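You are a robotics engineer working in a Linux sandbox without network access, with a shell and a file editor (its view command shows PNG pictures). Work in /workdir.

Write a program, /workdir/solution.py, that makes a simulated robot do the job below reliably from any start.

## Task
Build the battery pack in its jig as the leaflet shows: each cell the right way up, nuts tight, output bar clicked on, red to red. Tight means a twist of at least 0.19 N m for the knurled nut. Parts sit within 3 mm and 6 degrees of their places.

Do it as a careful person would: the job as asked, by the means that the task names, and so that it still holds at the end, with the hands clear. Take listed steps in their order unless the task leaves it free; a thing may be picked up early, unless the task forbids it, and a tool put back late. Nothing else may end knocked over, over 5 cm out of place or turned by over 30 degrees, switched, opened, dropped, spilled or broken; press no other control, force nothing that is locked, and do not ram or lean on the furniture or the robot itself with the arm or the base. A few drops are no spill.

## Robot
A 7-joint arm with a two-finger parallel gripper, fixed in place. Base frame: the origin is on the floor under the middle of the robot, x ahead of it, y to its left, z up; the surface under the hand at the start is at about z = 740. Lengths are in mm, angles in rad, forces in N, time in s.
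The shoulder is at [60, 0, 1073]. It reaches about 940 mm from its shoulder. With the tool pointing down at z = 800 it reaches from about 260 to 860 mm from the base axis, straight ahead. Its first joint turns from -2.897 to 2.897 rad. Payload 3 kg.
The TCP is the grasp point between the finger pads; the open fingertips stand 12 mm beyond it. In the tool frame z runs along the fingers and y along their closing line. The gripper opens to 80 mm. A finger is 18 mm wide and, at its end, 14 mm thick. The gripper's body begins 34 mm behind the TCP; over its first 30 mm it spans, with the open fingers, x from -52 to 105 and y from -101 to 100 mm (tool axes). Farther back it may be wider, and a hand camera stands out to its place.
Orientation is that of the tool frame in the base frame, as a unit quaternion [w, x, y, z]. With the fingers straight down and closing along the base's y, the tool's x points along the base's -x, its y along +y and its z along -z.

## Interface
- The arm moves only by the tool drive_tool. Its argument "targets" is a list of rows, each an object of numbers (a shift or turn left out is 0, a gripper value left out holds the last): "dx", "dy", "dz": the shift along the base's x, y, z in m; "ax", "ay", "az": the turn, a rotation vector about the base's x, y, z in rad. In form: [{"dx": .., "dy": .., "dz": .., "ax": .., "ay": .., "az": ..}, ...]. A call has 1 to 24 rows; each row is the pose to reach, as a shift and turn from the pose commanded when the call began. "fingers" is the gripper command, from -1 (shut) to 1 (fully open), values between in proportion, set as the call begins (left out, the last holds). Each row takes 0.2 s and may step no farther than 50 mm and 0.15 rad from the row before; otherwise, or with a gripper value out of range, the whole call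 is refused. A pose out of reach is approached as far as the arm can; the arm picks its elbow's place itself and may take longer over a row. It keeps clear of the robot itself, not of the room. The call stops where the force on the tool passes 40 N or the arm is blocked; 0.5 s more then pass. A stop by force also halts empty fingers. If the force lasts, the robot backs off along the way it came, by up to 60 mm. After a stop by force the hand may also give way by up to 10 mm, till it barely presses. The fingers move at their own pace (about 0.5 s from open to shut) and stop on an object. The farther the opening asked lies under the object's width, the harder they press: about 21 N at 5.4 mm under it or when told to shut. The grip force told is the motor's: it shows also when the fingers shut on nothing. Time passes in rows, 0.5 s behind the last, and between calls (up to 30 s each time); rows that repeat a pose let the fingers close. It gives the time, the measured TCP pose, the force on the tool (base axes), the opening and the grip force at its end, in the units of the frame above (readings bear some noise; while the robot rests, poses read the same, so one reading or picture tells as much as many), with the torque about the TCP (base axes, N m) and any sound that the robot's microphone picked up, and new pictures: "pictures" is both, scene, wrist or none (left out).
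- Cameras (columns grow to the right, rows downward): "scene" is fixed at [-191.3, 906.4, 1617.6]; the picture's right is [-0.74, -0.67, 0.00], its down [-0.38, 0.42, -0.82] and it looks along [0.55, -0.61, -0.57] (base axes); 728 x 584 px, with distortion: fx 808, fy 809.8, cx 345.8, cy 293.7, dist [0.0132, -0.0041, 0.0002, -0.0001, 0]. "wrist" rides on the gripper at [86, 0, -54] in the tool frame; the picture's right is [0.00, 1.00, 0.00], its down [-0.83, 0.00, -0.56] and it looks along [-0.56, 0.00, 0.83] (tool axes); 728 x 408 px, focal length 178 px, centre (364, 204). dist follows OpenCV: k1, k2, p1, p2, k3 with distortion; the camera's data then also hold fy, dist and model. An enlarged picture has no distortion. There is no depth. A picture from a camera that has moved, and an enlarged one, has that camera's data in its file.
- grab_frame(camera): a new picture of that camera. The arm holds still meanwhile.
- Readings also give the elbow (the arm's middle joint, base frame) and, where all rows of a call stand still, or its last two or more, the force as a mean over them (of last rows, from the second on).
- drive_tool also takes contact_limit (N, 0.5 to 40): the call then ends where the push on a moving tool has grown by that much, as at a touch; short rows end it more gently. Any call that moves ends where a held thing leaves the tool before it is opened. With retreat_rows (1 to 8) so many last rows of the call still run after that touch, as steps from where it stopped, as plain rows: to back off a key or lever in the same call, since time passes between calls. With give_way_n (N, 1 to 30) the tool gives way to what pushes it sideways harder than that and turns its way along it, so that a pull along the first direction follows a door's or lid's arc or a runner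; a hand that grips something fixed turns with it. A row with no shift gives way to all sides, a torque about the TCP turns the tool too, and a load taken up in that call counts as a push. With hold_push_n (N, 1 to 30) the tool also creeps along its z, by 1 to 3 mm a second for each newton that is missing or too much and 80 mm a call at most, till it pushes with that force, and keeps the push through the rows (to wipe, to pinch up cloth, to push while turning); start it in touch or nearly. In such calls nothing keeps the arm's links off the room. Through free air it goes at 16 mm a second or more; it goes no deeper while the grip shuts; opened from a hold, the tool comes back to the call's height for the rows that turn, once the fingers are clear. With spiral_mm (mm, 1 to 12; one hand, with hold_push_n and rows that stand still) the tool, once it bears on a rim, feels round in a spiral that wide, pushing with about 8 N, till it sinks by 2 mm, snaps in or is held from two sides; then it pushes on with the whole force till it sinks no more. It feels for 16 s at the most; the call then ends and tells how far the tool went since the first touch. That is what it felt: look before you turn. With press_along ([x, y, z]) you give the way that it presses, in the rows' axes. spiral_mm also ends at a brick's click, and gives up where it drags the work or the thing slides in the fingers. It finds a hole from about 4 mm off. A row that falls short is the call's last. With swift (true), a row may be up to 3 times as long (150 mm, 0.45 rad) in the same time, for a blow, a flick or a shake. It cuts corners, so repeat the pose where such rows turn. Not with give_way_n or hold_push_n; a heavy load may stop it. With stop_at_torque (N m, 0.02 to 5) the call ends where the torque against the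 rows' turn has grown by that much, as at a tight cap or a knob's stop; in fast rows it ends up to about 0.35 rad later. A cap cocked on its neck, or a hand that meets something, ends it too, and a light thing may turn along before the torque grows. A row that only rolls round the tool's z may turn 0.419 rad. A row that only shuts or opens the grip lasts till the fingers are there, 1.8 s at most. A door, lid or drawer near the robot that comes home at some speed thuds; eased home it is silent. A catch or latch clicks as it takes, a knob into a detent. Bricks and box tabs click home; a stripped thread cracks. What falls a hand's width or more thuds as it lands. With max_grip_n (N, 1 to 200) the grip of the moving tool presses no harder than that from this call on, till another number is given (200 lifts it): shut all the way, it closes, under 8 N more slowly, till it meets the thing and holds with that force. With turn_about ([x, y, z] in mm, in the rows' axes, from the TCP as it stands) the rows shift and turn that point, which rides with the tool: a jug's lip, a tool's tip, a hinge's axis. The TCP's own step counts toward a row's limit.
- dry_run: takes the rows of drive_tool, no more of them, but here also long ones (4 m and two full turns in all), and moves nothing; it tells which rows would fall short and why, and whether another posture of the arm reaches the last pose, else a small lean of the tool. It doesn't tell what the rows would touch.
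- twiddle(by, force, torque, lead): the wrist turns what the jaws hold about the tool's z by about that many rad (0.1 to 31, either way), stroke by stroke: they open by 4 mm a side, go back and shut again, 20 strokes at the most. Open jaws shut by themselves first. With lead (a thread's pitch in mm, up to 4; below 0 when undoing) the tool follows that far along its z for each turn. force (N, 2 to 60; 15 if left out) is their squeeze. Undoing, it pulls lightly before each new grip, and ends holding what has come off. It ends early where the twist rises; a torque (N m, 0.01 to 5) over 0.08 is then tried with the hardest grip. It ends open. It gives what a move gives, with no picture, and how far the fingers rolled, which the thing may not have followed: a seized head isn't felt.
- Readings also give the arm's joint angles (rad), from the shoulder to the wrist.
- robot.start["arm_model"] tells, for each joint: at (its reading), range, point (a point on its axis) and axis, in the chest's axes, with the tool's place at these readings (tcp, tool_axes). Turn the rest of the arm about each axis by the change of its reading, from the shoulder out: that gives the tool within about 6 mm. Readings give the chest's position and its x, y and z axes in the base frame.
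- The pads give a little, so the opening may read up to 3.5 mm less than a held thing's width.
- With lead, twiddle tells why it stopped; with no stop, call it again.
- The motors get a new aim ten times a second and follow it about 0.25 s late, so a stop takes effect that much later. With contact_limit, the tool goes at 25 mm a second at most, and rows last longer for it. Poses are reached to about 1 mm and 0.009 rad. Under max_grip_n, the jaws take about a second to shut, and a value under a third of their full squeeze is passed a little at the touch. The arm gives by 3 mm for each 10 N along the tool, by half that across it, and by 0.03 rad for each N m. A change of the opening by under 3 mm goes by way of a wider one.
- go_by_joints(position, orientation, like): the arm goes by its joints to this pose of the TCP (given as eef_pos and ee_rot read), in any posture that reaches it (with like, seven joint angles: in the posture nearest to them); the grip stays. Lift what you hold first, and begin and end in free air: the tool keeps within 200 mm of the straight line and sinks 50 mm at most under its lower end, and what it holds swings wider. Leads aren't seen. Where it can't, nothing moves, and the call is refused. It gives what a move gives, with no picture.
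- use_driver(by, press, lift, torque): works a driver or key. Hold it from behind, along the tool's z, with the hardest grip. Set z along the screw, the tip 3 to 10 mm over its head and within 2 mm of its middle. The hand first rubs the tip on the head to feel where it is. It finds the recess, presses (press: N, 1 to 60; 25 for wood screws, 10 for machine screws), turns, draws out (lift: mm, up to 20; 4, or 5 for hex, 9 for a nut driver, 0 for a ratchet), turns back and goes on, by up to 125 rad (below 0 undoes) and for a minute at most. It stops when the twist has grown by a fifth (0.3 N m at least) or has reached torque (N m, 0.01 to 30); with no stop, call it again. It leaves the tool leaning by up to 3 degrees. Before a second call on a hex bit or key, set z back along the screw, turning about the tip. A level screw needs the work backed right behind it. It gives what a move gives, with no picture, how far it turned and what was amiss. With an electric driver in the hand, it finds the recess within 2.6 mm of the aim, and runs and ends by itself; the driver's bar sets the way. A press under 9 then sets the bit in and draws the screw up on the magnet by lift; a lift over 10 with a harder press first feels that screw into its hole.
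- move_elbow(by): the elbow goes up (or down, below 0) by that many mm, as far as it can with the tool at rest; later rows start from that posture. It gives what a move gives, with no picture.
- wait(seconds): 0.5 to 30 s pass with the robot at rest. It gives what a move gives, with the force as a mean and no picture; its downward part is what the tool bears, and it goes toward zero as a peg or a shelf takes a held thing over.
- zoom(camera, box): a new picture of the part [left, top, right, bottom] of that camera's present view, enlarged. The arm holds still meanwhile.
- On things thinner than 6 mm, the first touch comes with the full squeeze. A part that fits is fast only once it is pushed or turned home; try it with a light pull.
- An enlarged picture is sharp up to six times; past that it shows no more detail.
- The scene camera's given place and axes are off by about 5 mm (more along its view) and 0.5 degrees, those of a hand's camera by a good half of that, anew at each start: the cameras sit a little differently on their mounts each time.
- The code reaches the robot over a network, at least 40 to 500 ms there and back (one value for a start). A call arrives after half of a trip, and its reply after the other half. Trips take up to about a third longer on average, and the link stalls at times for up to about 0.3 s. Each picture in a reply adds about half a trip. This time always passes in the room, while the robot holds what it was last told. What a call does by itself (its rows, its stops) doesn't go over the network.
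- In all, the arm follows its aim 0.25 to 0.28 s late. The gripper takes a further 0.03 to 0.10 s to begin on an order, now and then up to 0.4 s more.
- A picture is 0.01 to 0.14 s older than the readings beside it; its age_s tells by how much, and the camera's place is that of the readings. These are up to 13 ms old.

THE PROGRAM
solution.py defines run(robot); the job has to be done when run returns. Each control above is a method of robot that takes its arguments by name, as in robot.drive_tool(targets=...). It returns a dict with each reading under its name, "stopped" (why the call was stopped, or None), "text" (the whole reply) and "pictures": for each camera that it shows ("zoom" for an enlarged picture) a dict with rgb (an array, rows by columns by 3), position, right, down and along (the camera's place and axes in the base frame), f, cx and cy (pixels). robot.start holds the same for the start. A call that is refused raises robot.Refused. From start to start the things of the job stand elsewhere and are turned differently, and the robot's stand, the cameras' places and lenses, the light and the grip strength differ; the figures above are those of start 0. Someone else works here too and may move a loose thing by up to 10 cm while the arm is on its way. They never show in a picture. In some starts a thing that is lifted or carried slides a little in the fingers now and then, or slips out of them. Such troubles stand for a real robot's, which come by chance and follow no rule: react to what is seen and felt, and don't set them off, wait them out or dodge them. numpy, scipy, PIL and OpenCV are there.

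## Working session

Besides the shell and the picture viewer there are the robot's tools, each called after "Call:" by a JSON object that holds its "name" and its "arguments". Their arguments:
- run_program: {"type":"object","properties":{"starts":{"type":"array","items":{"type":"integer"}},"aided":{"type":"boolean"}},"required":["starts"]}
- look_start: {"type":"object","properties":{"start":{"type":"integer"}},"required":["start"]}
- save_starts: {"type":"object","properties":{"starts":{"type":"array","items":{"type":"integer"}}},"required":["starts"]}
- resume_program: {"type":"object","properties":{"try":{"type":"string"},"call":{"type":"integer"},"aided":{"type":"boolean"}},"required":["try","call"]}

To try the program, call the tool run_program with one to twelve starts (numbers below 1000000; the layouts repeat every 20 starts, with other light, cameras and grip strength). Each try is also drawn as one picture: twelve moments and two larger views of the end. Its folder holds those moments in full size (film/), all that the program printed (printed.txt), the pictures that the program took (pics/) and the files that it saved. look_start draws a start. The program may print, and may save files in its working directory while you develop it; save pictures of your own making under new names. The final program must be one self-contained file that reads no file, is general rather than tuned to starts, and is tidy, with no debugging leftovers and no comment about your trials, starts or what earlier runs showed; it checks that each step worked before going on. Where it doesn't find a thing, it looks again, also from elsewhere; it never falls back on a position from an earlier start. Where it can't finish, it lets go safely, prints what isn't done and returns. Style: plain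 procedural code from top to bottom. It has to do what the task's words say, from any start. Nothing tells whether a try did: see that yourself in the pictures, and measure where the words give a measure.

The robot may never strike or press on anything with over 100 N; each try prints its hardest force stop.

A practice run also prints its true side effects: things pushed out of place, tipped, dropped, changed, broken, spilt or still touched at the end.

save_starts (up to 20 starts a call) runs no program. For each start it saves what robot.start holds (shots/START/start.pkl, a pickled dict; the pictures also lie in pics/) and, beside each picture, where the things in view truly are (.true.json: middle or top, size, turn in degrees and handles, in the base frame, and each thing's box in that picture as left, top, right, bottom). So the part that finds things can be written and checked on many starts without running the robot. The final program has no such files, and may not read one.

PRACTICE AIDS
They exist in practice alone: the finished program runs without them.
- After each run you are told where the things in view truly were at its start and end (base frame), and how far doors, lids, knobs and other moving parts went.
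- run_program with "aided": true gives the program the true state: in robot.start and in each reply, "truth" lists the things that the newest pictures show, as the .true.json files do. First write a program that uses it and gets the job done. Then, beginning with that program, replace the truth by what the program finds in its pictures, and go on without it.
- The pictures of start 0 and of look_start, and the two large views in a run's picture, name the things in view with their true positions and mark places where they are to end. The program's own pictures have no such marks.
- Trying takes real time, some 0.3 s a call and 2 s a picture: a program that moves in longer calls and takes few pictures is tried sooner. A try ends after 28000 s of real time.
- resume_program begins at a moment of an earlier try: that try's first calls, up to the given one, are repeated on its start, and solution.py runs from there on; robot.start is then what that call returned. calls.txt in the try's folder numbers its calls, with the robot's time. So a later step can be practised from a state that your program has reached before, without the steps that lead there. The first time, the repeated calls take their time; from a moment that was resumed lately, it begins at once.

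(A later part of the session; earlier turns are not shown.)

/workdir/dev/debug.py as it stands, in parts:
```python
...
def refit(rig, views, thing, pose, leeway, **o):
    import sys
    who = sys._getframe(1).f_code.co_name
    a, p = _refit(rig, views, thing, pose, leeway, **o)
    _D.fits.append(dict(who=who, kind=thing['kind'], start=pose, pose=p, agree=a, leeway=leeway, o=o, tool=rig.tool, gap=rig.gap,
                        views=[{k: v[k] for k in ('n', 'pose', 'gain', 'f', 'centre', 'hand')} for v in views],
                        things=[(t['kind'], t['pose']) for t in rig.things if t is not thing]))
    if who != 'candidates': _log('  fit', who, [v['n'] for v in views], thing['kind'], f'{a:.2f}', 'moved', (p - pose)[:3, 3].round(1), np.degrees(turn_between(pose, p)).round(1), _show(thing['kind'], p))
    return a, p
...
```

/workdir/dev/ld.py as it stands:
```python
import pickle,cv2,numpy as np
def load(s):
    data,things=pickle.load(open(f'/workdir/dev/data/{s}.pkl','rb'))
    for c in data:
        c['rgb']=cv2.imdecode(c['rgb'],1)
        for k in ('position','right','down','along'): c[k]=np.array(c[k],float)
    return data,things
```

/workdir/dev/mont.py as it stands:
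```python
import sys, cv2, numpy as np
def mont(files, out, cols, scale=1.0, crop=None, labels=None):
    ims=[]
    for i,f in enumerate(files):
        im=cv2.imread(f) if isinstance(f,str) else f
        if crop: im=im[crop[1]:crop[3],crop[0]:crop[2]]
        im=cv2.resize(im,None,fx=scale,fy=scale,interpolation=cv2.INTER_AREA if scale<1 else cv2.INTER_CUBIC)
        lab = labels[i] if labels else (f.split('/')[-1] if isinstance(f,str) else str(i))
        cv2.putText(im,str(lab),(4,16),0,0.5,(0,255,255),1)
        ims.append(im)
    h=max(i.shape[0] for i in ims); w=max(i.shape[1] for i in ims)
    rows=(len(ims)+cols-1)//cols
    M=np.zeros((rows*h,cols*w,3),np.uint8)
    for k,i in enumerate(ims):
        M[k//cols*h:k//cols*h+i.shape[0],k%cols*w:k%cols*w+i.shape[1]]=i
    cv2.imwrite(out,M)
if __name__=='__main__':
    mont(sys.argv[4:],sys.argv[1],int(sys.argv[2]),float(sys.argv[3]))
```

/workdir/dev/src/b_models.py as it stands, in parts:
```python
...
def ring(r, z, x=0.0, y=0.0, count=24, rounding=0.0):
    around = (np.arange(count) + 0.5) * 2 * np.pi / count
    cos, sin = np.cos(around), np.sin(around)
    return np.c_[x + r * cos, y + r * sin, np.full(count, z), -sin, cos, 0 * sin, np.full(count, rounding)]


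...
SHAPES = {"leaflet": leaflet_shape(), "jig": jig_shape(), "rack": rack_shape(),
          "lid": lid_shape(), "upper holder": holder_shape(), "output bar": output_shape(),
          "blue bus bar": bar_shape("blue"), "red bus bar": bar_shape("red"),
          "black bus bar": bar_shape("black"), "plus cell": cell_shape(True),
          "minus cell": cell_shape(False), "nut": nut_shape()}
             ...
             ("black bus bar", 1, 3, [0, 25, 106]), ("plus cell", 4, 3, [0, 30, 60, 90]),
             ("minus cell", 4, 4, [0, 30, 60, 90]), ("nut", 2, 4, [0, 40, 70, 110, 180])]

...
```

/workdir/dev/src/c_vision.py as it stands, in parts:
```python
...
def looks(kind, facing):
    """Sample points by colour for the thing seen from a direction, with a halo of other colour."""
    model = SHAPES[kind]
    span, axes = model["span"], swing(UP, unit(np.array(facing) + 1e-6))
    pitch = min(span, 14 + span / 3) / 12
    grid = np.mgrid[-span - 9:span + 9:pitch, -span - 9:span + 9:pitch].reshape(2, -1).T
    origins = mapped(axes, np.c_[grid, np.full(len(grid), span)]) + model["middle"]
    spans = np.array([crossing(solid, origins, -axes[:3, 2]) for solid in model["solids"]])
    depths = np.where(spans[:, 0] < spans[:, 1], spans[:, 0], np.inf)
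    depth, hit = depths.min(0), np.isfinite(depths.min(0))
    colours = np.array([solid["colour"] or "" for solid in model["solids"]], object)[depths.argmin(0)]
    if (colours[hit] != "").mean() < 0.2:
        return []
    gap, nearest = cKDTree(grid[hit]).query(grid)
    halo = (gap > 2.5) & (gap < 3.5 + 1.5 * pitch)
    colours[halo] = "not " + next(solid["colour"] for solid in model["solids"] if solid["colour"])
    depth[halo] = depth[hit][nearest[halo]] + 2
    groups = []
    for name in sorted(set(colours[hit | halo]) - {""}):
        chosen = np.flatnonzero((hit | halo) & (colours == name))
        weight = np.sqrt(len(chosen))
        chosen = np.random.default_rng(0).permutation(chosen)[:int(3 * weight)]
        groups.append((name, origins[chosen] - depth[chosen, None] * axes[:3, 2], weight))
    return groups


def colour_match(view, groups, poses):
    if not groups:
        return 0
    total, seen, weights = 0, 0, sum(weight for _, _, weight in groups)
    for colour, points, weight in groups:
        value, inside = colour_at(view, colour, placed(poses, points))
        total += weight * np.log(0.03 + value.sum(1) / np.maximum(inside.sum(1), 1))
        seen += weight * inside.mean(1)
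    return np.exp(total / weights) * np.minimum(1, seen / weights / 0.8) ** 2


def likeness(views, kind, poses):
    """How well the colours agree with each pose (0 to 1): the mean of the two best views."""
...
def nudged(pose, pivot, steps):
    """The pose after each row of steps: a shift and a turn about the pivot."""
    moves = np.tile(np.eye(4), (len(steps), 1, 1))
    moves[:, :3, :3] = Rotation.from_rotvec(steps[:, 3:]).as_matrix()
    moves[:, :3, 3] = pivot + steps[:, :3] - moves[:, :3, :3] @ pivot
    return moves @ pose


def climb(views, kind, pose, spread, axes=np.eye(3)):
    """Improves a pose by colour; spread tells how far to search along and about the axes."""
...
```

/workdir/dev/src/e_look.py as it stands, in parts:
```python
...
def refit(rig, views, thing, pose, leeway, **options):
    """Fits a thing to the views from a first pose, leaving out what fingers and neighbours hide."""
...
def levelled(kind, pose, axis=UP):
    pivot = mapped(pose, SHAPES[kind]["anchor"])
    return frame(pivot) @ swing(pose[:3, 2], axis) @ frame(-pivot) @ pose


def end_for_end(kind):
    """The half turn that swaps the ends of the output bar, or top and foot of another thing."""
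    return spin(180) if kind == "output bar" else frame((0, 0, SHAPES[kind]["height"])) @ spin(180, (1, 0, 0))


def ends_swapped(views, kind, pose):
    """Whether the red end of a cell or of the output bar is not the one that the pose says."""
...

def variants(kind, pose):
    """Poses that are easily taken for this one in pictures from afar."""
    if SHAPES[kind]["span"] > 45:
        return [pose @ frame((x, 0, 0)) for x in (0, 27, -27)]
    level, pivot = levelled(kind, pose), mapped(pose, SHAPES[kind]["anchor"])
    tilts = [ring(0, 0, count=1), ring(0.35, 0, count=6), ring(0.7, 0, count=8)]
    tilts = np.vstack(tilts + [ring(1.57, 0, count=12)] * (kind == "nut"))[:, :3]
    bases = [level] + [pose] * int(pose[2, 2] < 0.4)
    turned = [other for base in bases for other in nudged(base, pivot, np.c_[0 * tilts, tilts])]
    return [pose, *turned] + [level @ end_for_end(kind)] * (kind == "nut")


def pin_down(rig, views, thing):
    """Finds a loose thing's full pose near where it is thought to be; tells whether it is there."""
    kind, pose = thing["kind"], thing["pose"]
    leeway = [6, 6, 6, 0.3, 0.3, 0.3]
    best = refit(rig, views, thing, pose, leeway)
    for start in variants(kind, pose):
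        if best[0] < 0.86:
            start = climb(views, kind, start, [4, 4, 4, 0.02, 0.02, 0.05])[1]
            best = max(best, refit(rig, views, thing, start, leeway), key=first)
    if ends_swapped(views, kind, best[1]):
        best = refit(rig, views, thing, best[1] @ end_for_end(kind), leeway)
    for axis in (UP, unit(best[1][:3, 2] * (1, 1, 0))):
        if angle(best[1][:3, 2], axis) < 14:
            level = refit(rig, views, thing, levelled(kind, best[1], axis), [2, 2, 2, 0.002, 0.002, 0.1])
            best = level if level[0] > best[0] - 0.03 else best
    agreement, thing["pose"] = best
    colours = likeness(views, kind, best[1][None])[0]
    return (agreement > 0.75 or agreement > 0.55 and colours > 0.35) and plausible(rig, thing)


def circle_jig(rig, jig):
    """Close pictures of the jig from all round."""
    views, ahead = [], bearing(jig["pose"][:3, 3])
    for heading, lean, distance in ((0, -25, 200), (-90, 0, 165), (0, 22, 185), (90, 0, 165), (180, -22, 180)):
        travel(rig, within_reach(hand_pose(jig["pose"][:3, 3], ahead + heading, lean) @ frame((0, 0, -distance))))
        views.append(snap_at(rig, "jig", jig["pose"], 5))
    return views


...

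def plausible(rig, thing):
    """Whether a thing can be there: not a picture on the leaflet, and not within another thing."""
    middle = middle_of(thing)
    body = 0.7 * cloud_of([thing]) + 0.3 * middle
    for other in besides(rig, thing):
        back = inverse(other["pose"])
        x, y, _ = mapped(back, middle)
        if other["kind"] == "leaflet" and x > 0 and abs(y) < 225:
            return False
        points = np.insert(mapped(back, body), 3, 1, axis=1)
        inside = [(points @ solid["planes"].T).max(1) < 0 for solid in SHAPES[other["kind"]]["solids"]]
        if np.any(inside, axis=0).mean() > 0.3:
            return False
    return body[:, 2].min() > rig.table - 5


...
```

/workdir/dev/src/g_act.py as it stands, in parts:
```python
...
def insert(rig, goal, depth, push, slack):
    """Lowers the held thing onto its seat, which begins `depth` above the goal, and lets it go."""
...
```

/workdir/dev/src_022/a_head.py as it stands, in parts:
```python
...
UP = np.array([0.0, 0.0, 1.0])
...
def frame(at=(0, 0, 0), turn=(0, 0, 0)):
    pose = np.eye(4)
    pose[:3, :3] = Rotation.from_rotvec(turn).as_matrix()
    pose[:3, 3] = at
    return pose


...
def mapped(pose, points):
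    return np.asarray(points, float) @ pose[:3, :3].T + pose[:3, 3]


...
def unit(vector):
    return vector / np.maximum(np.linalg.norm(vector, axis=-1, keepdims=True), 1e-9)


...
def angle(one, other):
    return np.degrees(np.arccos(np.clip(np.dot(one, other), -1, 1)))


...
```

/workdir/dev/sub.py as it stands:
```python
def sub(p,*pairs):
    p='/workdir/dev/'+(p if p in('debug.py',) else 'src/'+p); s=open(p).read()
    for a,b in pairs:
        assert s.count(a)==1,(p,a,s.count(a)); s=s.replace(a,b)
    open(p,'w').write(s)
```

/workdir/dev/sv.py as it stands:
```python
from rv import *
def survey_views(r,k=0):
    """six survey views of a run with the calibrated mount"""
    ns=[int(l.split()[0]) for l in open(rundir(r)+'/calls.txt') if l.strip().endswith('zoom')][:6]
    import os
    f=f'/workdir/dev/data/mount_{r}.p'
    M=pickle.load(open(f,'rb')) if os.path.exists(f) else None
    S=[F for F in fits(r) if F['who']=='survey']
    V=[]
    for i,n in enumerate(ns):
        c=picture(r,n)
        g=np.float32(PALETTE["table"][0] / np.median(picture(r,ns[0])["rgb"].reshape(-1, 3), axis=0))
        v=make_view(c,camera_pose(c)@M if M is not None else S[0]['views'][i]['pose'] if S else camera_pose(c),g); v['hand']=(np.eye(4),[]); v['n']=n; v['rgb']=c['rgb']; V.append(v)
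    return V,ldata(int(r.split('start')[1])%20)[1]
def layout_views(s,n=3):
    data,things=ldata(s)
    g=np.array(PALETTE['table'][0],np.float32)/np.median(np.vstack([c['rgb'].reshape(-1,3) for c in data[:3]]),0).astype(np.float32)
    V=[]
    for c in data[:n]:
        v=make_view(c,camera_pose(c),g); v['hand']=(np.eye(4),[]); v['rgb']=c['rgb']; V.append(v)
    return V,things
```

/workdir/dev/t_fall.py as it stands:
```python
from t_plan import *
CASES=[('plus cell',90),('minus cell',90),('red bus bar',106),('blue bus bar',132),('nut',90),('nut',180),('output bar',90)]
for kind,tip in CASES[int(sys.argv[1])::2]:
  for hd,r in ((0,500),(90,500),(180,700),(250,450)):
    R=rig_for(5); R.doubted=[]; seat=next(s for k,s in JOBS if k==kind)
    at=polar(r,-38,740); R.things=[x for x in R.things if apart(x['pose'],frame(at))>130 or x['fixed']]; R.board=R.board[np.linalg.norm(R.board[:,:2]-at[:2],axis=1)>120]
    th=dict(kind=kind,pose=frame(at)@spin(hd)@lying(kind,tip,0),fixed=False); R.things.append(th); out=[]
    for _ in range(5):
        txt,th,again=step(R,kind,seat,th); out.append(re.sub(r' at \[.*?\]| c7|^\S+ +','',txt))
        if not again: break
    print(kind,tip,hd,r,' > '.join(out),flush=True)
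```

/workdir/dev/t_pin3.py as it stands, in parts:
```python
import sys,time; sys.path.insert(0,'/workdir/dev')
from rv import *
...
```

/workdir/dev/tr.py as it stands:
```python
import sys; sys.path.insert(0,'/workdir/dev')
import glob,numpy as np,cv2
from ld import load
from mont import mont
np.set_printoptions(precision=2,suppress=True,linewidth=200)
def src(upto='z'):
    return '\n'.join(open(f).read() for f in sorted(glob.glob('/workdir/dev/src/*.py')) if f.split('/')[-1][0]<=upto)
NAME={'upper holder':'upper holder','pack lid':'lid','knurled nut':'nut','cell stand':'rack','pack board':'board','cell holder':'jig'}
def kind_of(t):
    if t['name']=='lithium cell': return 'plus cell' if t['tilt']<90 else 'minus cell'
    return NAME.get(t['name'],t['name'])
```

View /tmp/a.png

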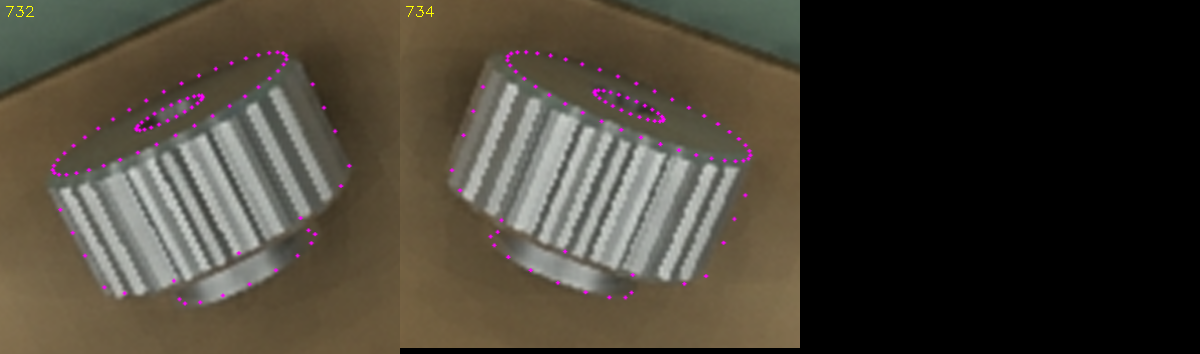

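```bash
cd /workdir; export OMP_NUM_THREADS=1; cat > /tmp/ed2.py <<'E'
import sys; sys.path.insert(0,'/workdir/dev')
from sub import sub
sub('c_vision.py',
('''    if (colours[hit] != "").mean() < 0.2:
        return []
''','''    main = next(solid["colour"] for solid in model["solids"] if solid["colour"])
    if (colours[hit] != "").mean() < 0.3:
        colours[colours == ""] = main
'''),
('''"not " + next(solid["colour"] for solid in model["solids"] if solid["colour"])
''','''"not " + main
'''),
('''    if not groups:
        return 0
''',''))
s=open('/workdir/dev/src/e_look.py').read()
a=s.index('def variants('); b=s.index('def circle_jig(')
s=s[:a]+'''def variants(kind, pose):
    """Poses that are easily taken for this one in pictures from afar."""
    if SHAPES[kind]["span"] > 45:
        return [pose @ frame((x, 0, 0)) for x in (0, 27, -27)]
    level, pivot = levelled(kind, pose), mapped(pose, SHAPES[kind]["anchor"])
    tilts = [ring(0, 0, count=1), ring(0.35, 0, count=6), ring(0.7, 0, count=8)]
    tilts = np.vstack(tilts + [ring(np.pi / 2, 0, count=30)] * (kind == "nut"))[:, :3]
    bases = [level] + [pose] * int(pose[2, 2] < 0.4 and kind != "nut")
    turned = [other for base in bases for other in nudged(base, pivot, np.c_[0 * tilts, tilts])]
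    return [pose] + [level @ end_for_end(kind)] * (kind == "nut") + turned


def best_fit(rig, views, thing, pose):
    """The best fit from a pose and its variants; one that is all but upright or flat is taken to be so."""
    kind, leeway = thing["kind"], [6, 6, 6, 0.3, 0.3, 0.3]
    best = refit(rig, views, thing, pose, leeway)
    for start in variants(kind, pose):
        if best[0] < 0.86:
            start = climb(views, kind, start, [4, 4, 4, 0.02, 0.02, 0.05])[1]
            best = max(best, refit(rig, views, thing, start, leeway), key=first)
    for axis in (UP, unit(best[1][:3, 2] * (1, 1, 0))):
        if angle(best[1][:3, 2], axis) < 14:
            level = refit(rig, views, thing, levelled(kind, best[1], axis), [2, 2, 2, 0.002, 0.002, 0.1])
            best = level if level[0] > best[0] - 0.03 else best
    return best


def pin_down(rig, views, thing):
    """Finds a loose thing's full pose near where it is thought to be; tells whether it is there."""
    kind = thing["kind"]
    agreement, pose = best_fit(rig, views, thing, thing["pose"])
    if ends_swapped(views, kind, pose):
        agreement, pose = best_fit(rig, views, thing, pose @ end_for_end(kind))
    thing["pose"] = pose
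    return agreement > 0.55 and likeness(views, kind, pose[None])[0] > 0.3 and plausible(rig, thing)


'''+s[b:]
open('/workdir/dev/src/e_look.py','w').write(s)
sub('b_models.py',('[0, 40, 70, 110, 180]','[0, 40, 90, 180]'))
sub('debug.py',("    who = sys._getframe(1).f_code.co_name\n","    who = sys._getframe(1).f_code.co_name.replace('best_fit', 'pin_down')\n"))
E
python3 /tmp/ed2.py; (python3 dev/t_pin3.py 020_start{1,7,10,11,13,17} > /tmp/o1.txt 2>&1 &) ; python3 dev/t_pin3.py 022_start2:413:442:890:914 022_start4:345:365:386:404:424:445:469:490:715:992 022_start6:184 022_start9:619:635:880 022_start12:150:168:188:301:319 022_start15:83:734:756:776:796:816:836; sleep 20; cat /tmp/o1.txt
```

```text
022_start2 4 413 upper a97 c89 e0.8/0.3 t0/0; 442 upper a90 c85 e0.4/0.3 t0/0; 890 outpu a87 c78 e0.9/-0.3 t90/90; 914 outpu a93 c77 e0.7/-0.9 t0/0 | low [(0.77, 'outp'), (0.78, 'outp')]
022_start4 10 345 minus a84 c84 e1.3/0.9 t90/90; 365 minus a89 c84 e0.2/-0.5 t90/90; 386 minus a82 c78 e0.2/0.2 t179/180; 404 minus a81 c81 e0.8/-0.3 t90/90; 424 minus a87 c81 e0.5/-0.7 t90/90; 445 minus a91 c99 e0.9/-0.4 t90/90; 469 minus a78 c82 e0.6/-0.4 t90/90; 490 minus a88 c87 e1.2/0.9 t0/0; 715 lid a96 c98 e0.9/0.8 t20/20; 992 nut FAIL a47 c51 e52.7/-91.7 t80/0 | low [(0.51, 'nut'), (0.78, 'minu')]
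022_start6 1 184 minus a84 c88 e1.9/0.6 t14/15 | low [(0.88, 'minu')]
022_start9 1 619 nut FAIL a45 c60 e67.1/-91.4 t82/0 | low [(0.6, 'nut')]
022_start12 5 150 plus  FAIL a34 c34 e3.3/-32.5 t41/0; 168 plus  FAIL a0 c79 e0.7/0.7 t2/0; 188 plus  FAIL a13 c79 e1.2/0.9 t1/0; 301 minus FAIL a57 c48 e15.0/-2.4 t96/180; 319 minus FAIL a54 c52 e14.9/-1.0 t90/180 | low [(0.34, 'plus'), (0.48, 'minu')]
022_start15 5 83 plus  a89 c82 e0.9/0.8 t113/113; 734 nut a73 c83 e2.3/-4.6 t77/90; 756 nut a77 c89 e2.1/-6.5 t78/90; 776 nut a69 c89 e2.4/-6.0 t78/90; 796 nut a73 c86 e2.0/-2.7 t78/90 | low [(0.82, 'plus'), (0.83, 'nut')]
020_start1 17  | low [(0.67, 'plus'), (0.68, 'plus')]
020_start7 19  | low [(0.64, 'plus'), (0.67, 'plus')]
020_start10 21  | low [(0.69, 'minu'), (0.7, 'plus')]
020_start11 17 292 blue  a76 c86 e0.7/4.6 t9/7 | low [(0.65, 'plus'), (0.66, 'plus')]
020_start13 16  | low [(0.66, 'plus'), (0.69, 'nut')]
020_start17 18  | low [(0.66, 'nut'), (0.79, 'minu')]
```

```bash
cd /workdir; export OMP_NUM_THREADS=1; sed -i "s/S=\[F for F in fits(r) if F\['who'\]=='survey'\]/S=[F for F in fits(r) if F['who'] in ('survey','find_leaflet')]/" dev/sv.py; (python3 dev/t_survey.py 020_start{1,7,10,11,13,17} 022_start{2,4,6,9,12,15} > /tmp/o1.txt 2>&1 &) ; timeout 560 python3 dev/t_plan.py $(seq 0 19) 2>&1 | cut -c1-420; cat /tmp/o1.txt | cut -c1-330
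```

```text
0 lid w72 x20 z10 p0 l0 c7; nut w25 x-0 z15 p0 l38 c7
1 lid w72 x20 z10 p0 l0 c7; nut: NO GRASP r824
2 upper w72 x-23 z17 p20 l20 c7 PUTDOWN tilt 0 lean 20 at [422. 447.] 0s; black w12 x0 z22 p0 l10 c7; red b w12 x-0 z22 p4 l17 c7; lid w72 x20 z10 p0 l0 c7; nut w25 x-1 z15 p10 l10 c7
3 plus  w21 x-2 z65 p20 l20 c7; minus w21 x-2 z65 p20 l20 c7 PUTDOWN tilt 0 lean 20 at [438. 466.] 0s; upper w34 x-74 z16 p10 l10 c7; blue  w12 x0 z22 p0 l0 c4 (4+0s); lid w72 x20 z10 p0 l0 c7
4 lid w72 x20 z10 p0 l0 c7
5 red b w12 x0 z22 p0 l6 c7
6 upper w72 x20 z18 p0 l0 c5; blue  w12 x1 z22 p10 l10 c7; lid w72 x20 z10 p0 l0 c7
7 upper w34 x72 z16 p0 l0 c7; blue  w12 x0 z22 p0 l6 c7; lid w34 x-72 z10 p0 l0 c7 (3+0s)
8 upper w72 x20 z18 p0 l0 c5; red b w12 x0 z22 p0 l9 c7; lid w72 x20 z10 p0 l0 c7; nut w25 x-2 z17 p20 l20 c7
9 lid w72 x20 z10 p0 l0 c7
10 minus w21 x-1 z65 p10 l10 c7 PUTDOWN tilt 0 lean 10 at [ 584. -340.] 0s; blue  w12 x1 z22 p10 l10 c7 (4+0s); red b w12 x0 z22 p0 l8 c7; lid w72 x20 z10 p0 l0 c7
11 upper w34 x-75 z15 p20 l20 c7; blue  w12 x-0 z22 p0 l7 c7; nut w25 x-1 z18 p7 l31 c7
12 plus  w21 x-2 z65 p20 l20 c7; black w12 x-0 z22 p0 l7 c7; lid w72 x20 z10 p0 l0 c7
13 upper w72 x22 z18 p10 l10 c7; lid w72 x20 z10 p0 l0 c7; nut w25 x-3 z17 p21 l20 c7
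14 outpu w26 x-25 z19 p0 l0 c7
15 upper w72 x40 z18 p0 l0 c7; blue  w12 x0 z22 p0 l5 c7; lid w72 x20 z10 p0 l0 c7
16 blue  w12 x0 z22 p0 l8 c7; red b w12 x0 z22 p0 l8 c7; lid w72 x20 z10 p0 l0 c7
17 plus  w21 x-1 z65 p10 l10 c7; plus  w21 x-3 z64 p30 l30 c7; plus  w21 x-4 z64 p37 l37 c7 PUTDOWN tilt 0 lean 37 at [375. 389.] 0s; minus w21 x-1 z65 p10 l10 c7 PUTDOWN tilt 0 lean 10 at [469. 505.] 0s; lid w72 x20 z10 p0 l0 c7; nut w25 x-3 z17 p22 l20 c7
18 blue  w12 x-0 z22 p0 l8 c7; lid w72 x20 z10 p0 l0 c7
19 upper w72 x-20 z18 p0 l0 c7
020_start1 jig 0.91 18s board 1308 pass1:red bus bar d2 tilt 0 1.33 | worst [(1.07, 'nut'), (1.13, 'minus cell')] | false [(0.77, 'nut'), (0.76, 'nut')]
020_start7 jig 0.69 17s board 1268 MISS plus cell [648.0, 402.0, 780.0] tilt 0 MISS plus cell [648.0, 449.0, 780.0] tilt 0 | worst [(1.16, 'plus cell'), (1.16, 'plus cell')] | false [(0.82, 'plus cell'), (0.81, 'plus cell')]
020_start10 jig 0.88 11s board 1383 | worst [(1.18, 'plus cell'), (1.22, 'red bus bar')] | false [(1.0, 'nut'), (0.68, 'lid')]
020_start11 jig 0.86 16s board 1531 MISS nut [565.0, -261.0, 751.0] tilt 38 | worst [(1.08, 'plus cell'), (1.09, 'plus cell')] | false [(0.86, 'nut'), (0.85, 'nut')]
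020_start13 jig 0.89 9s board 1396 | worst [(1.09, 'nut'), (1.23, 'plus cell')] | false [(0.79, 'nut'), (0.78, 'plus cell')]
020_start17 jig 0.87 16s board 1383 MISS nut [666.0, -206.0, 751.0] tilt 42 | worst [(1.23, 'minus cell'), (1.24, 'plus cell')] | false [(0.97, 'nut'), (0.92, 'nut')]
022_start2 jig 0.88 14s board 1251 pass1:red bus bar d1 tilt 19 1.28 | worst [(1.13, 'black bus bar'), (1.16, 'plus cell')] | false [(0.86, 'nut'), (0.77, 'red bus bar')]
```

```bash
cd /workdir; export OMP_NUM_THREADS=1; sleep 45; tail -5 /tmp/o1.txt | cut -c1-330; sed -i "s#glob.glob('/workdir/dev/src/\*.py')#glob.glob(__import__('os').environ.get('SRC','/workdir/dev/src')+'/*.py')#" dev/tr.py; SRC=/workdir/dev/src_022 python3 dev/t_survey.py 020_start{7,11,17} | cut -c1-330; for s in 7 11 17; do grep -m1 "survey ->" runs/020_start$s/log.txt | tr ';' '\n' | grep -E "nut|plus"; done
```

```text
022_start4 jig 0.88 8s board 1349 | worst [(1.11, 'plus cell'), (1.18, 'plus cell')] | false [(0.75, 'nut'), (0.69, 'nut')]
022_start6 jig 0.89 9s board 1408 | worst [(1.18, 'minus cell'), (1.22, 'minus cell')] | false [(0.96, 'nut'), (0.78, 'nut')]
022_start9 jig 0.90 9s board 1247 | worst [(1.22, 'plus cell'), (1.22, 'plus cell')] | false [(0.83, 'nut'), (0.76, 'nut')]
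022_start12 jig 0.73 9s board 1388 | worst [(1.22, 'plus cell'), (1.25, 'output bar')] | false [(1.01, 'nut'), (0.79, 'nut')]
022_start15 jig 0.73 8s board 1406 | worst [(1.14, 'plus cell'), (1.14, 'plus cell')] | false [(0.85, 'nut'), (0.8, 'nut')]
020_start7 jig 0.69 16s board 1268 pass1:plus cell d1 tilt 3 1.05 | worst [(1.04, 'plus cell'), (1.05, 'plus cell')] | false [(0.8, 'red bus bar'), (0.8, 'nut')]
020_start11 jig 0.86 14s board 1531 pass1:nut d5 tilt 43 1.06 | worst [(1.06, 'nut'), (1.08, 'plus cell')] | false [(0.86, 'nut'), (0.78, 'nut')]
020_start17 jig 0.87 14s board 1383 pass1:nut d9 tilt 38 1.10 | worst [(1.1, 'nut'), (1.23, 'minus cell')] | false [(0.98, 'nut'), (0.84, 'nut')]
 plus cell [522.6 514.  737.4] tilt 0.2 yaw 0.8 err [ 0.6 -0.1 -2.6] true tilt 0 yaw 174.0
 plus cell [493.7 205.5 739.4] tilt 0.1 yaw -6.9 err [-0.4 -0.5 -0.6] true tilt 0 yaw -101.0
 plus cell [648.  401.1 743.7] tilt 0.3 yaw -15.3 err [-0.1 -1.  -1.4] true tilt 0 yaw -90.0
 nut [ 697.7 -275.8  740.3] tilt 0.2 yaw -4.1 err [-0.3 -0.8  0.8] true tilt 0 yaw 38.0
 nut [ 649.4 -131.3  746.6] tilt 0.1 yaw 2.9 err [ 0.4 -1.3  1.1] true tilt 0 yaw -87.0
 plus cell [650.5 450.4 745. ] tilt 3.8 yaw -4.4 err [ 0.9 -0.2 -0.1] true tilt 0 yaw -90.0 (44.4s)
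 plus cell [461.2 415.4 739.8] tilt 0.2 yaw -2.9 err [ 0.1  0.4 -0.3] true tilt 0 yaw 67.0
 plus cell [638.5 424.  744. ] tilt 0.3 yaw -6.9 err [ 0.4 -0.1 -1.1] true tilt 0 yaw -88.0
 plus cell [521.6 277.1 738.8] tilt 0.1 yaw -10.5 err [ 0.6  0.  -1.2] true tilt 0 yaw 89.0
 plus cell [636.3 470.5 744.8] tilt 0.2 yaw -5.8 err [ 0.2 -0.6 -0.3] true tilt 0 yaw -88.0
 nut [ 570.5 -175.2  745.6] tilt 0.1 yaw -8.1 err [ 0.5 -0.2  0.1] true tilt 0 yaw -91.0
 nut [ 563.4 -251.5  745.3] tilt 42.6 yaw -92.2 err [-1.1  4.4 -0.2] true tilt 38 yaw 70.0 (44.3s)
 plus cell [800.8 445.4 739.4] tilt 0.1 yaw -0.6 err [ 0.7  1.4 -0.6] true tilt 0 yaw -33.0
 plus cell [731.1 477.4 739.3] tilt 0.2 yaw 0.2 err [-0.   1.4 -0.7] true tilt 0 yaw 97.0
 plus cell [690.9 619.7 739.7] tilt 0.1 yaw 4.4 err [-0.1  0.7 -0.4] true tilt 0 yaw 2.0
 plus cell [462.  217.9 739.9] tilt 0.3 yaw -9.0 err [-0.2  0.9 -0.2] true tilt 0 yaw 80.0
 nut [ 693.3 -117.7  745.2] tilt 0.2 yaw -7.1 err [ 0.3  1.3 -0.3] true tilt 0 yaw -85.0
 nut [ 664.  -193.4  748.5] tilt 38.3 yaw -75.1 err [-1.9  7.9  3.4] true tilt 42 yaw -105.0 (44.3s)
```

```bash
cd /workdir; export OMP_NUM_THREADS=1; python3 - <<'E'
import sys; sys.path.insert(0,'/workdir/dev')
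from sub import sub
sub('e_look.py',('.mean() > 0.3:','.mean() > (0.3 if other["fixed"] or other["kind"] == "rack" else overlap):'),
('def plausible(rig, thing):','def plausible(rig, thing, overlap=0.0):'),
('''not a picture on the leaflet, and not within another thing."""''','''not a picture on the leaflet, and not within another thing.

    It may sit partly in the rack or the pack, and with the share `overlap` in a loose thing.
    """'''),
('> 0.3 and plausible(rig, thing)','> 0.3 and plausible(rig, thing, 0.3)'))
E
(python3 dev/t_survey.py 020_start{1,7,10,11,13,17} > /tmp/o1.txt 2>&1; python3 dev/t_fall.py 1 > /tmp/o2.txt 2>&1 ) & timeout 500 python3 dev/t_fall.py 0 2>&1 | cut -c1-420; wait; cat /tmp/o2.txt | cut -c1-420; cat /tmp/o1.txt | cut -c1-330
```

```text
plus cell 90 0 500 w21 x-6 z62 p53 l37 PUTDOWN tilt 90 lean 37 0s > w21 x-5 z63 p45 l45 PUTDOWN tilt 0 lean 45 0s > w21 x0 z65 p0 l0
plus cell 90 90 500 w21 x-7 z59 p80 l10 PUTDOWN tilt 90 lean 10 0s > w21 x-6 z62 p60 l30 PUTDOWN tilt 90 lean 30 0s > w21 x-6 z62 p60 l30 PUTDOWN tilt 90 lean 30 0s > w21 x-6 z62 p60 l30 PUTDOWN tilt 90 lean 30 0s > w21 x-6 z62 p60 l30 PUTDOWN tilt 90 lean 30 0s
plus cell 90 180 700 w21 x-7 z60 p70 l20 PUTDOWN tilt 90 lean 20 0s > w21 x-7 z60 p70 l20 PUTDOWN tilt 90 lean 20 0s > w21 x-6 z62 p60 l30 PUTDOWN tilt 90 lean 30 0s > w21 x-5 z63 p45 l45 PUTDOWN tilt 0 lean 45 0s > w21 x0 z65 p0 l0
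plus cell 90 250 450 w21 x-5 z63 p45 l45 PUTDOWN tilt 0 lean 45 0s > w21 x0 z65 p0 l0
red bus bar 106 0 500 b w64 x-8 z8 p61 l45 PUTDOWN tilt 30 lean 31 0s > b w12 x-1 z22 p10 l20
red bus bar 106 90 500 b w64 x-3 z3 p96 l10 PUTDOWN tilt 75 lean 21 0s > b w12 x-5 z22 p38 l37 PUTDOWN tilt 15 lean 23 0s > b w12 x0 z22 p0 l15
red bus bar 106 180 700 b w64 x-3 z3 p86 l20 PUTDOWN tilt 60 lean 26 0s > b w12 x-5 z22 p40 l20 PUTDOWN tilt 15 lean 25 0s > b w12 x0 z22 p0 l15
red bus bar 106 250 450 b w64 x-8 z8 p61 l45 PUTDOWN tilt 30 lean 31 0s > b w12 x-1 z22 p10 l20
nut 90 0 500 w25 x-4 z13 p45 l45 PUTDOWN tilt 30 lean 15 0s > w25 x-0 z15 p0 l30
nut 90 90 500 w25 x-5 z10 p80 l10 PUTDOWN tilt 60 lean 20 0s > w25 x-1 z15 p15 l45
nut 90 180 700 w25 x-5 z11 p70 l20 PUTDOWN tilt 30 lean 40 0s > w25 x-1 z15 p10 l20
nut 90 250 450 w25 x-4 z13 p45 l45 PUTDOWN tilt 30 lean 15 0s > w25 x-1 z15 p10 l20
output bar 90 0 500 w17 x0 z32 p80 l10 PUTDOWN tilt 30 lean 50 0s > w17 x-0 z36 p20 l10
output bar 90 90 500 w17 x0 z32 p80 l10 PUTDOWN tilt 60 lean 20 0s > w17 x-0 z32 p80 l20 PUTDOWN tilt 60 lean 20 0s > w17 x0 z32 p80 l20 PUTDOWN tilt 60 lean 20 0s > w17 x0 z32 p80 l20 PUTDOWN tilt 60 lean 20 0s > w17 x0 z32 p80 l20 PUTDOWN tilt 60 lean 20 0s
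output bar 90 180 700 w17 x0 z32 p80 l10 PUTDOWN tilt 60 lean 20 0s > w17 x-0 z32 p80 l20 PUTDOWN tilt 60 lean 20 0s > w17 x-0 z32 p80 l20 PUTDOWN tilt 60 lean 20 0s > w17 x0 z32 p80 l20 PUTDOWN tilt 60 lean 20 0s > w17 x0 z32 p80 l20 PUTDOWN tilt 60 lean 20 0s
output bar 90 250 450 w17 x0 z32 p90 l0 PUTDOWN tilt 75 lean 15 0s > w17 x-0 z32 p85 l10 PUTDOWN tilt 60 lean 25 0s > w17 x-0 z32 p80 l20 PUTDOWN tilt 60 lean 20 0s > w17 x0 z32 p80 l20 PUTDOWN tilt 60 lean 20 0s > w17 x0 z32 p80 l20 PUTDOWN tilt 60 lean 20 0s
minus cell 90 0 500 w21 x-6 z62 p53 l37 PUTDOWN tilt 90 lean 37 0s > w21 x-5 z63 p45 l45 PUTDOWN tilt 0 lean 45 0s > w21 x0 z65 p0 l0
minus cell 90 90 500 w21 x-7 z59 p80 l10 PUTDOWN tilt 90 lean 10 0s > w21 x-6 z62 p60 l30 PUTDOWN tilt 90 lean 30 0s > w21 x-6 z62 p60 l30 PUTDOWN tilt 90 lean 30 0s > w21 x-6 z62 p60 l30 PUTDOWN tilt 90 lean 30 0s > w21 x-6 z62 p60 l30 PUTDOWN tilt 90 lean 30 0s
minus cell 90 180 700 w21 x-7 z60 p70 l20 PUTDOWN tilt 90 lean 20 0s > w21 x-7 z60 p70 l20 PUTDOWN tilt 90 lean 20 0s > w21 x-6 z62 p60 l30 PUTDOWN tilt 90 lean 30 0s > w21 x-5 z63 p45 l45 PUTDOWN tilt 0 lean 45 0s > w21 x0 z65 p0 l0
minus cell 90 250 450 w21 x-5 z63 p45 l45 PUTDOWN tilt 0 lean 45 0s > w21 x0 z65 p0 l0
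blue bus bar 132 0 500 w64 x-3 z3 p87 l45 PUTDOWN tilt 75 lean 12 0s > w12 x-5 z22 p38 l37 PUTDOWN tilt 15 lean 23 0s > w12 x0 z22 p0 l15
blue bus bar 132 90 500 w64 x-19 z1 p122 l10 PUTDOWN tilt 105 lean 17 0s > w64 x-3 z4 p68 l37 PUTDOWN tilt 45 lean 23 0s > w12 x-2 z22 p15 l30
blue bus bar 132 180 700 w64 x-19 z2 p112 l20 PUTDOWN tilt 90 lean 22 0s > w12 x-6 z21 p53 l37 PUTDOWN tilt 30 lean 23 0s > w12 x0 z22 p0 l30
blue bus bar 132 250 450 w64 x-19 z3 p87 l45 PUTDOWN tilt 75 lean 12 0s > w12 x-3 z21 p30 l45 PUTDOWN tilt 0 lean 30 0s > w12 x-0 z22 p0 l0
nut 180 0 500 w25 x-1 z1 p170 l10 PUTDOWN tilt 180 lean 10 0s > w25 x-1 z1 p170 l10 PUTDOWN tilt 180 lean 10 0s > w25 x-1 z1 p170 l10 PUTDOWN tilt 180 lean 10 0s > w25 x-1 z1 p170 l10 PUTDOWN tilt 180 lean 10 0s > w25 x-1 z1 p170 l10 PUTDOWN tilt 180 lean 10 0s
nut 180 90 500 w25 x-1 z1 p170 l10 PUTDOWN tilt 180 lean 10 0s > w25 x-1 z1 p170 l10 PUTDOWN tilt 180 lean 10 0s > w25 x-1 z1 p170 l10 PUTDOWN tilt 180 lean 10 0s > w25 x-1 z1 p170 l10 PUTDOWN tilt 180 lean 10 0s > w25 x-1 z1 p170 l10 PUTDOWN tilt 180 lean 10 0s
nut 180 180 700 w25 x-1 z1 p170 l10 PUTDOWN tilt 180 lean 10 0s > w25 x-1 z1 p170 l10 PUTDOWN tilt 180 lean 10 0s > w25 x-1 z1 p170 l10 PUTDOWN tilt 180 lean 10 0s > w25 x-1 z1 p170 l10 PUTDOWN tilt 180 lean 10 0s > w25 x-1 z1 p170 l10 PUTDOWN tilt 180 lean 10 0s
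nut 180 250 450 w25 x-1 z1 p170 l10 PUTDOWN tilt 180 lean 10 0s > w25 x-1 z1 p170 l10 PUTDOWN tilt 180 lean 10 0s > w25 x-1 z1 p170 l10 PUTDOWN tilt 180 lean 10 0s > w25 x-1 z1 p170 l10 PUTDOWN tilt 180 lean 10 0s > w25 x-1 z1 p170 l10 PUTDOWN tilt 180 lean 10 0s
020_start1 jig 0.91 15s board 1308 pass1:red bus bar d2 tilt 0 1.33 | worst [(1.07, 'nut'), (1.13, 'minus cell')] | false [(0.77, 'nut'), (0.76, 'nut')]
020_start7 jig 0.69 15s board 1268 MISS plus cell [648.0, 402.0, 780.0] tilt 0 MISS plus cell [648.0, 449.0, 780.0] tilt 0 | worst [(1.16, 'plus cell'), (1.16, 'plus cell')] | false [(0.83, 'plus cell'), (0.82, 'plus cell')]
020_start10 jig 0.88 9s board 1383 | worst [(1.18, 'plus cell'), (1.22, 'red bus bar')] | false [(1.0, 'nut'), (0.68, 'lid')]
020_start11 jig 0.86 15s board 1531 MISS nut [565.0, -261.0, 751.0] tilt 38 | worst [(1.08, 'plus cell'), (1.09, 'plus cell')] | false [(0.86, 'nut'), (0.85, 'nut')]
020_start13 jig 0.89 9s board 1396 | worst [(1.09, 'nut'), (1.23, 'plus cell')] | false [(0.79, 'nut'), (0.75, 'nut')]
020_start17 jig 0.87 16s board 1383 MISS nut [666.0, -206.0, 751.0] tilt 42 | worst [(1.23, 'minus cell'), (1.24, 'plus cell')] | false [(0.97, 'nut'), (0.93, 'nut')]
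```

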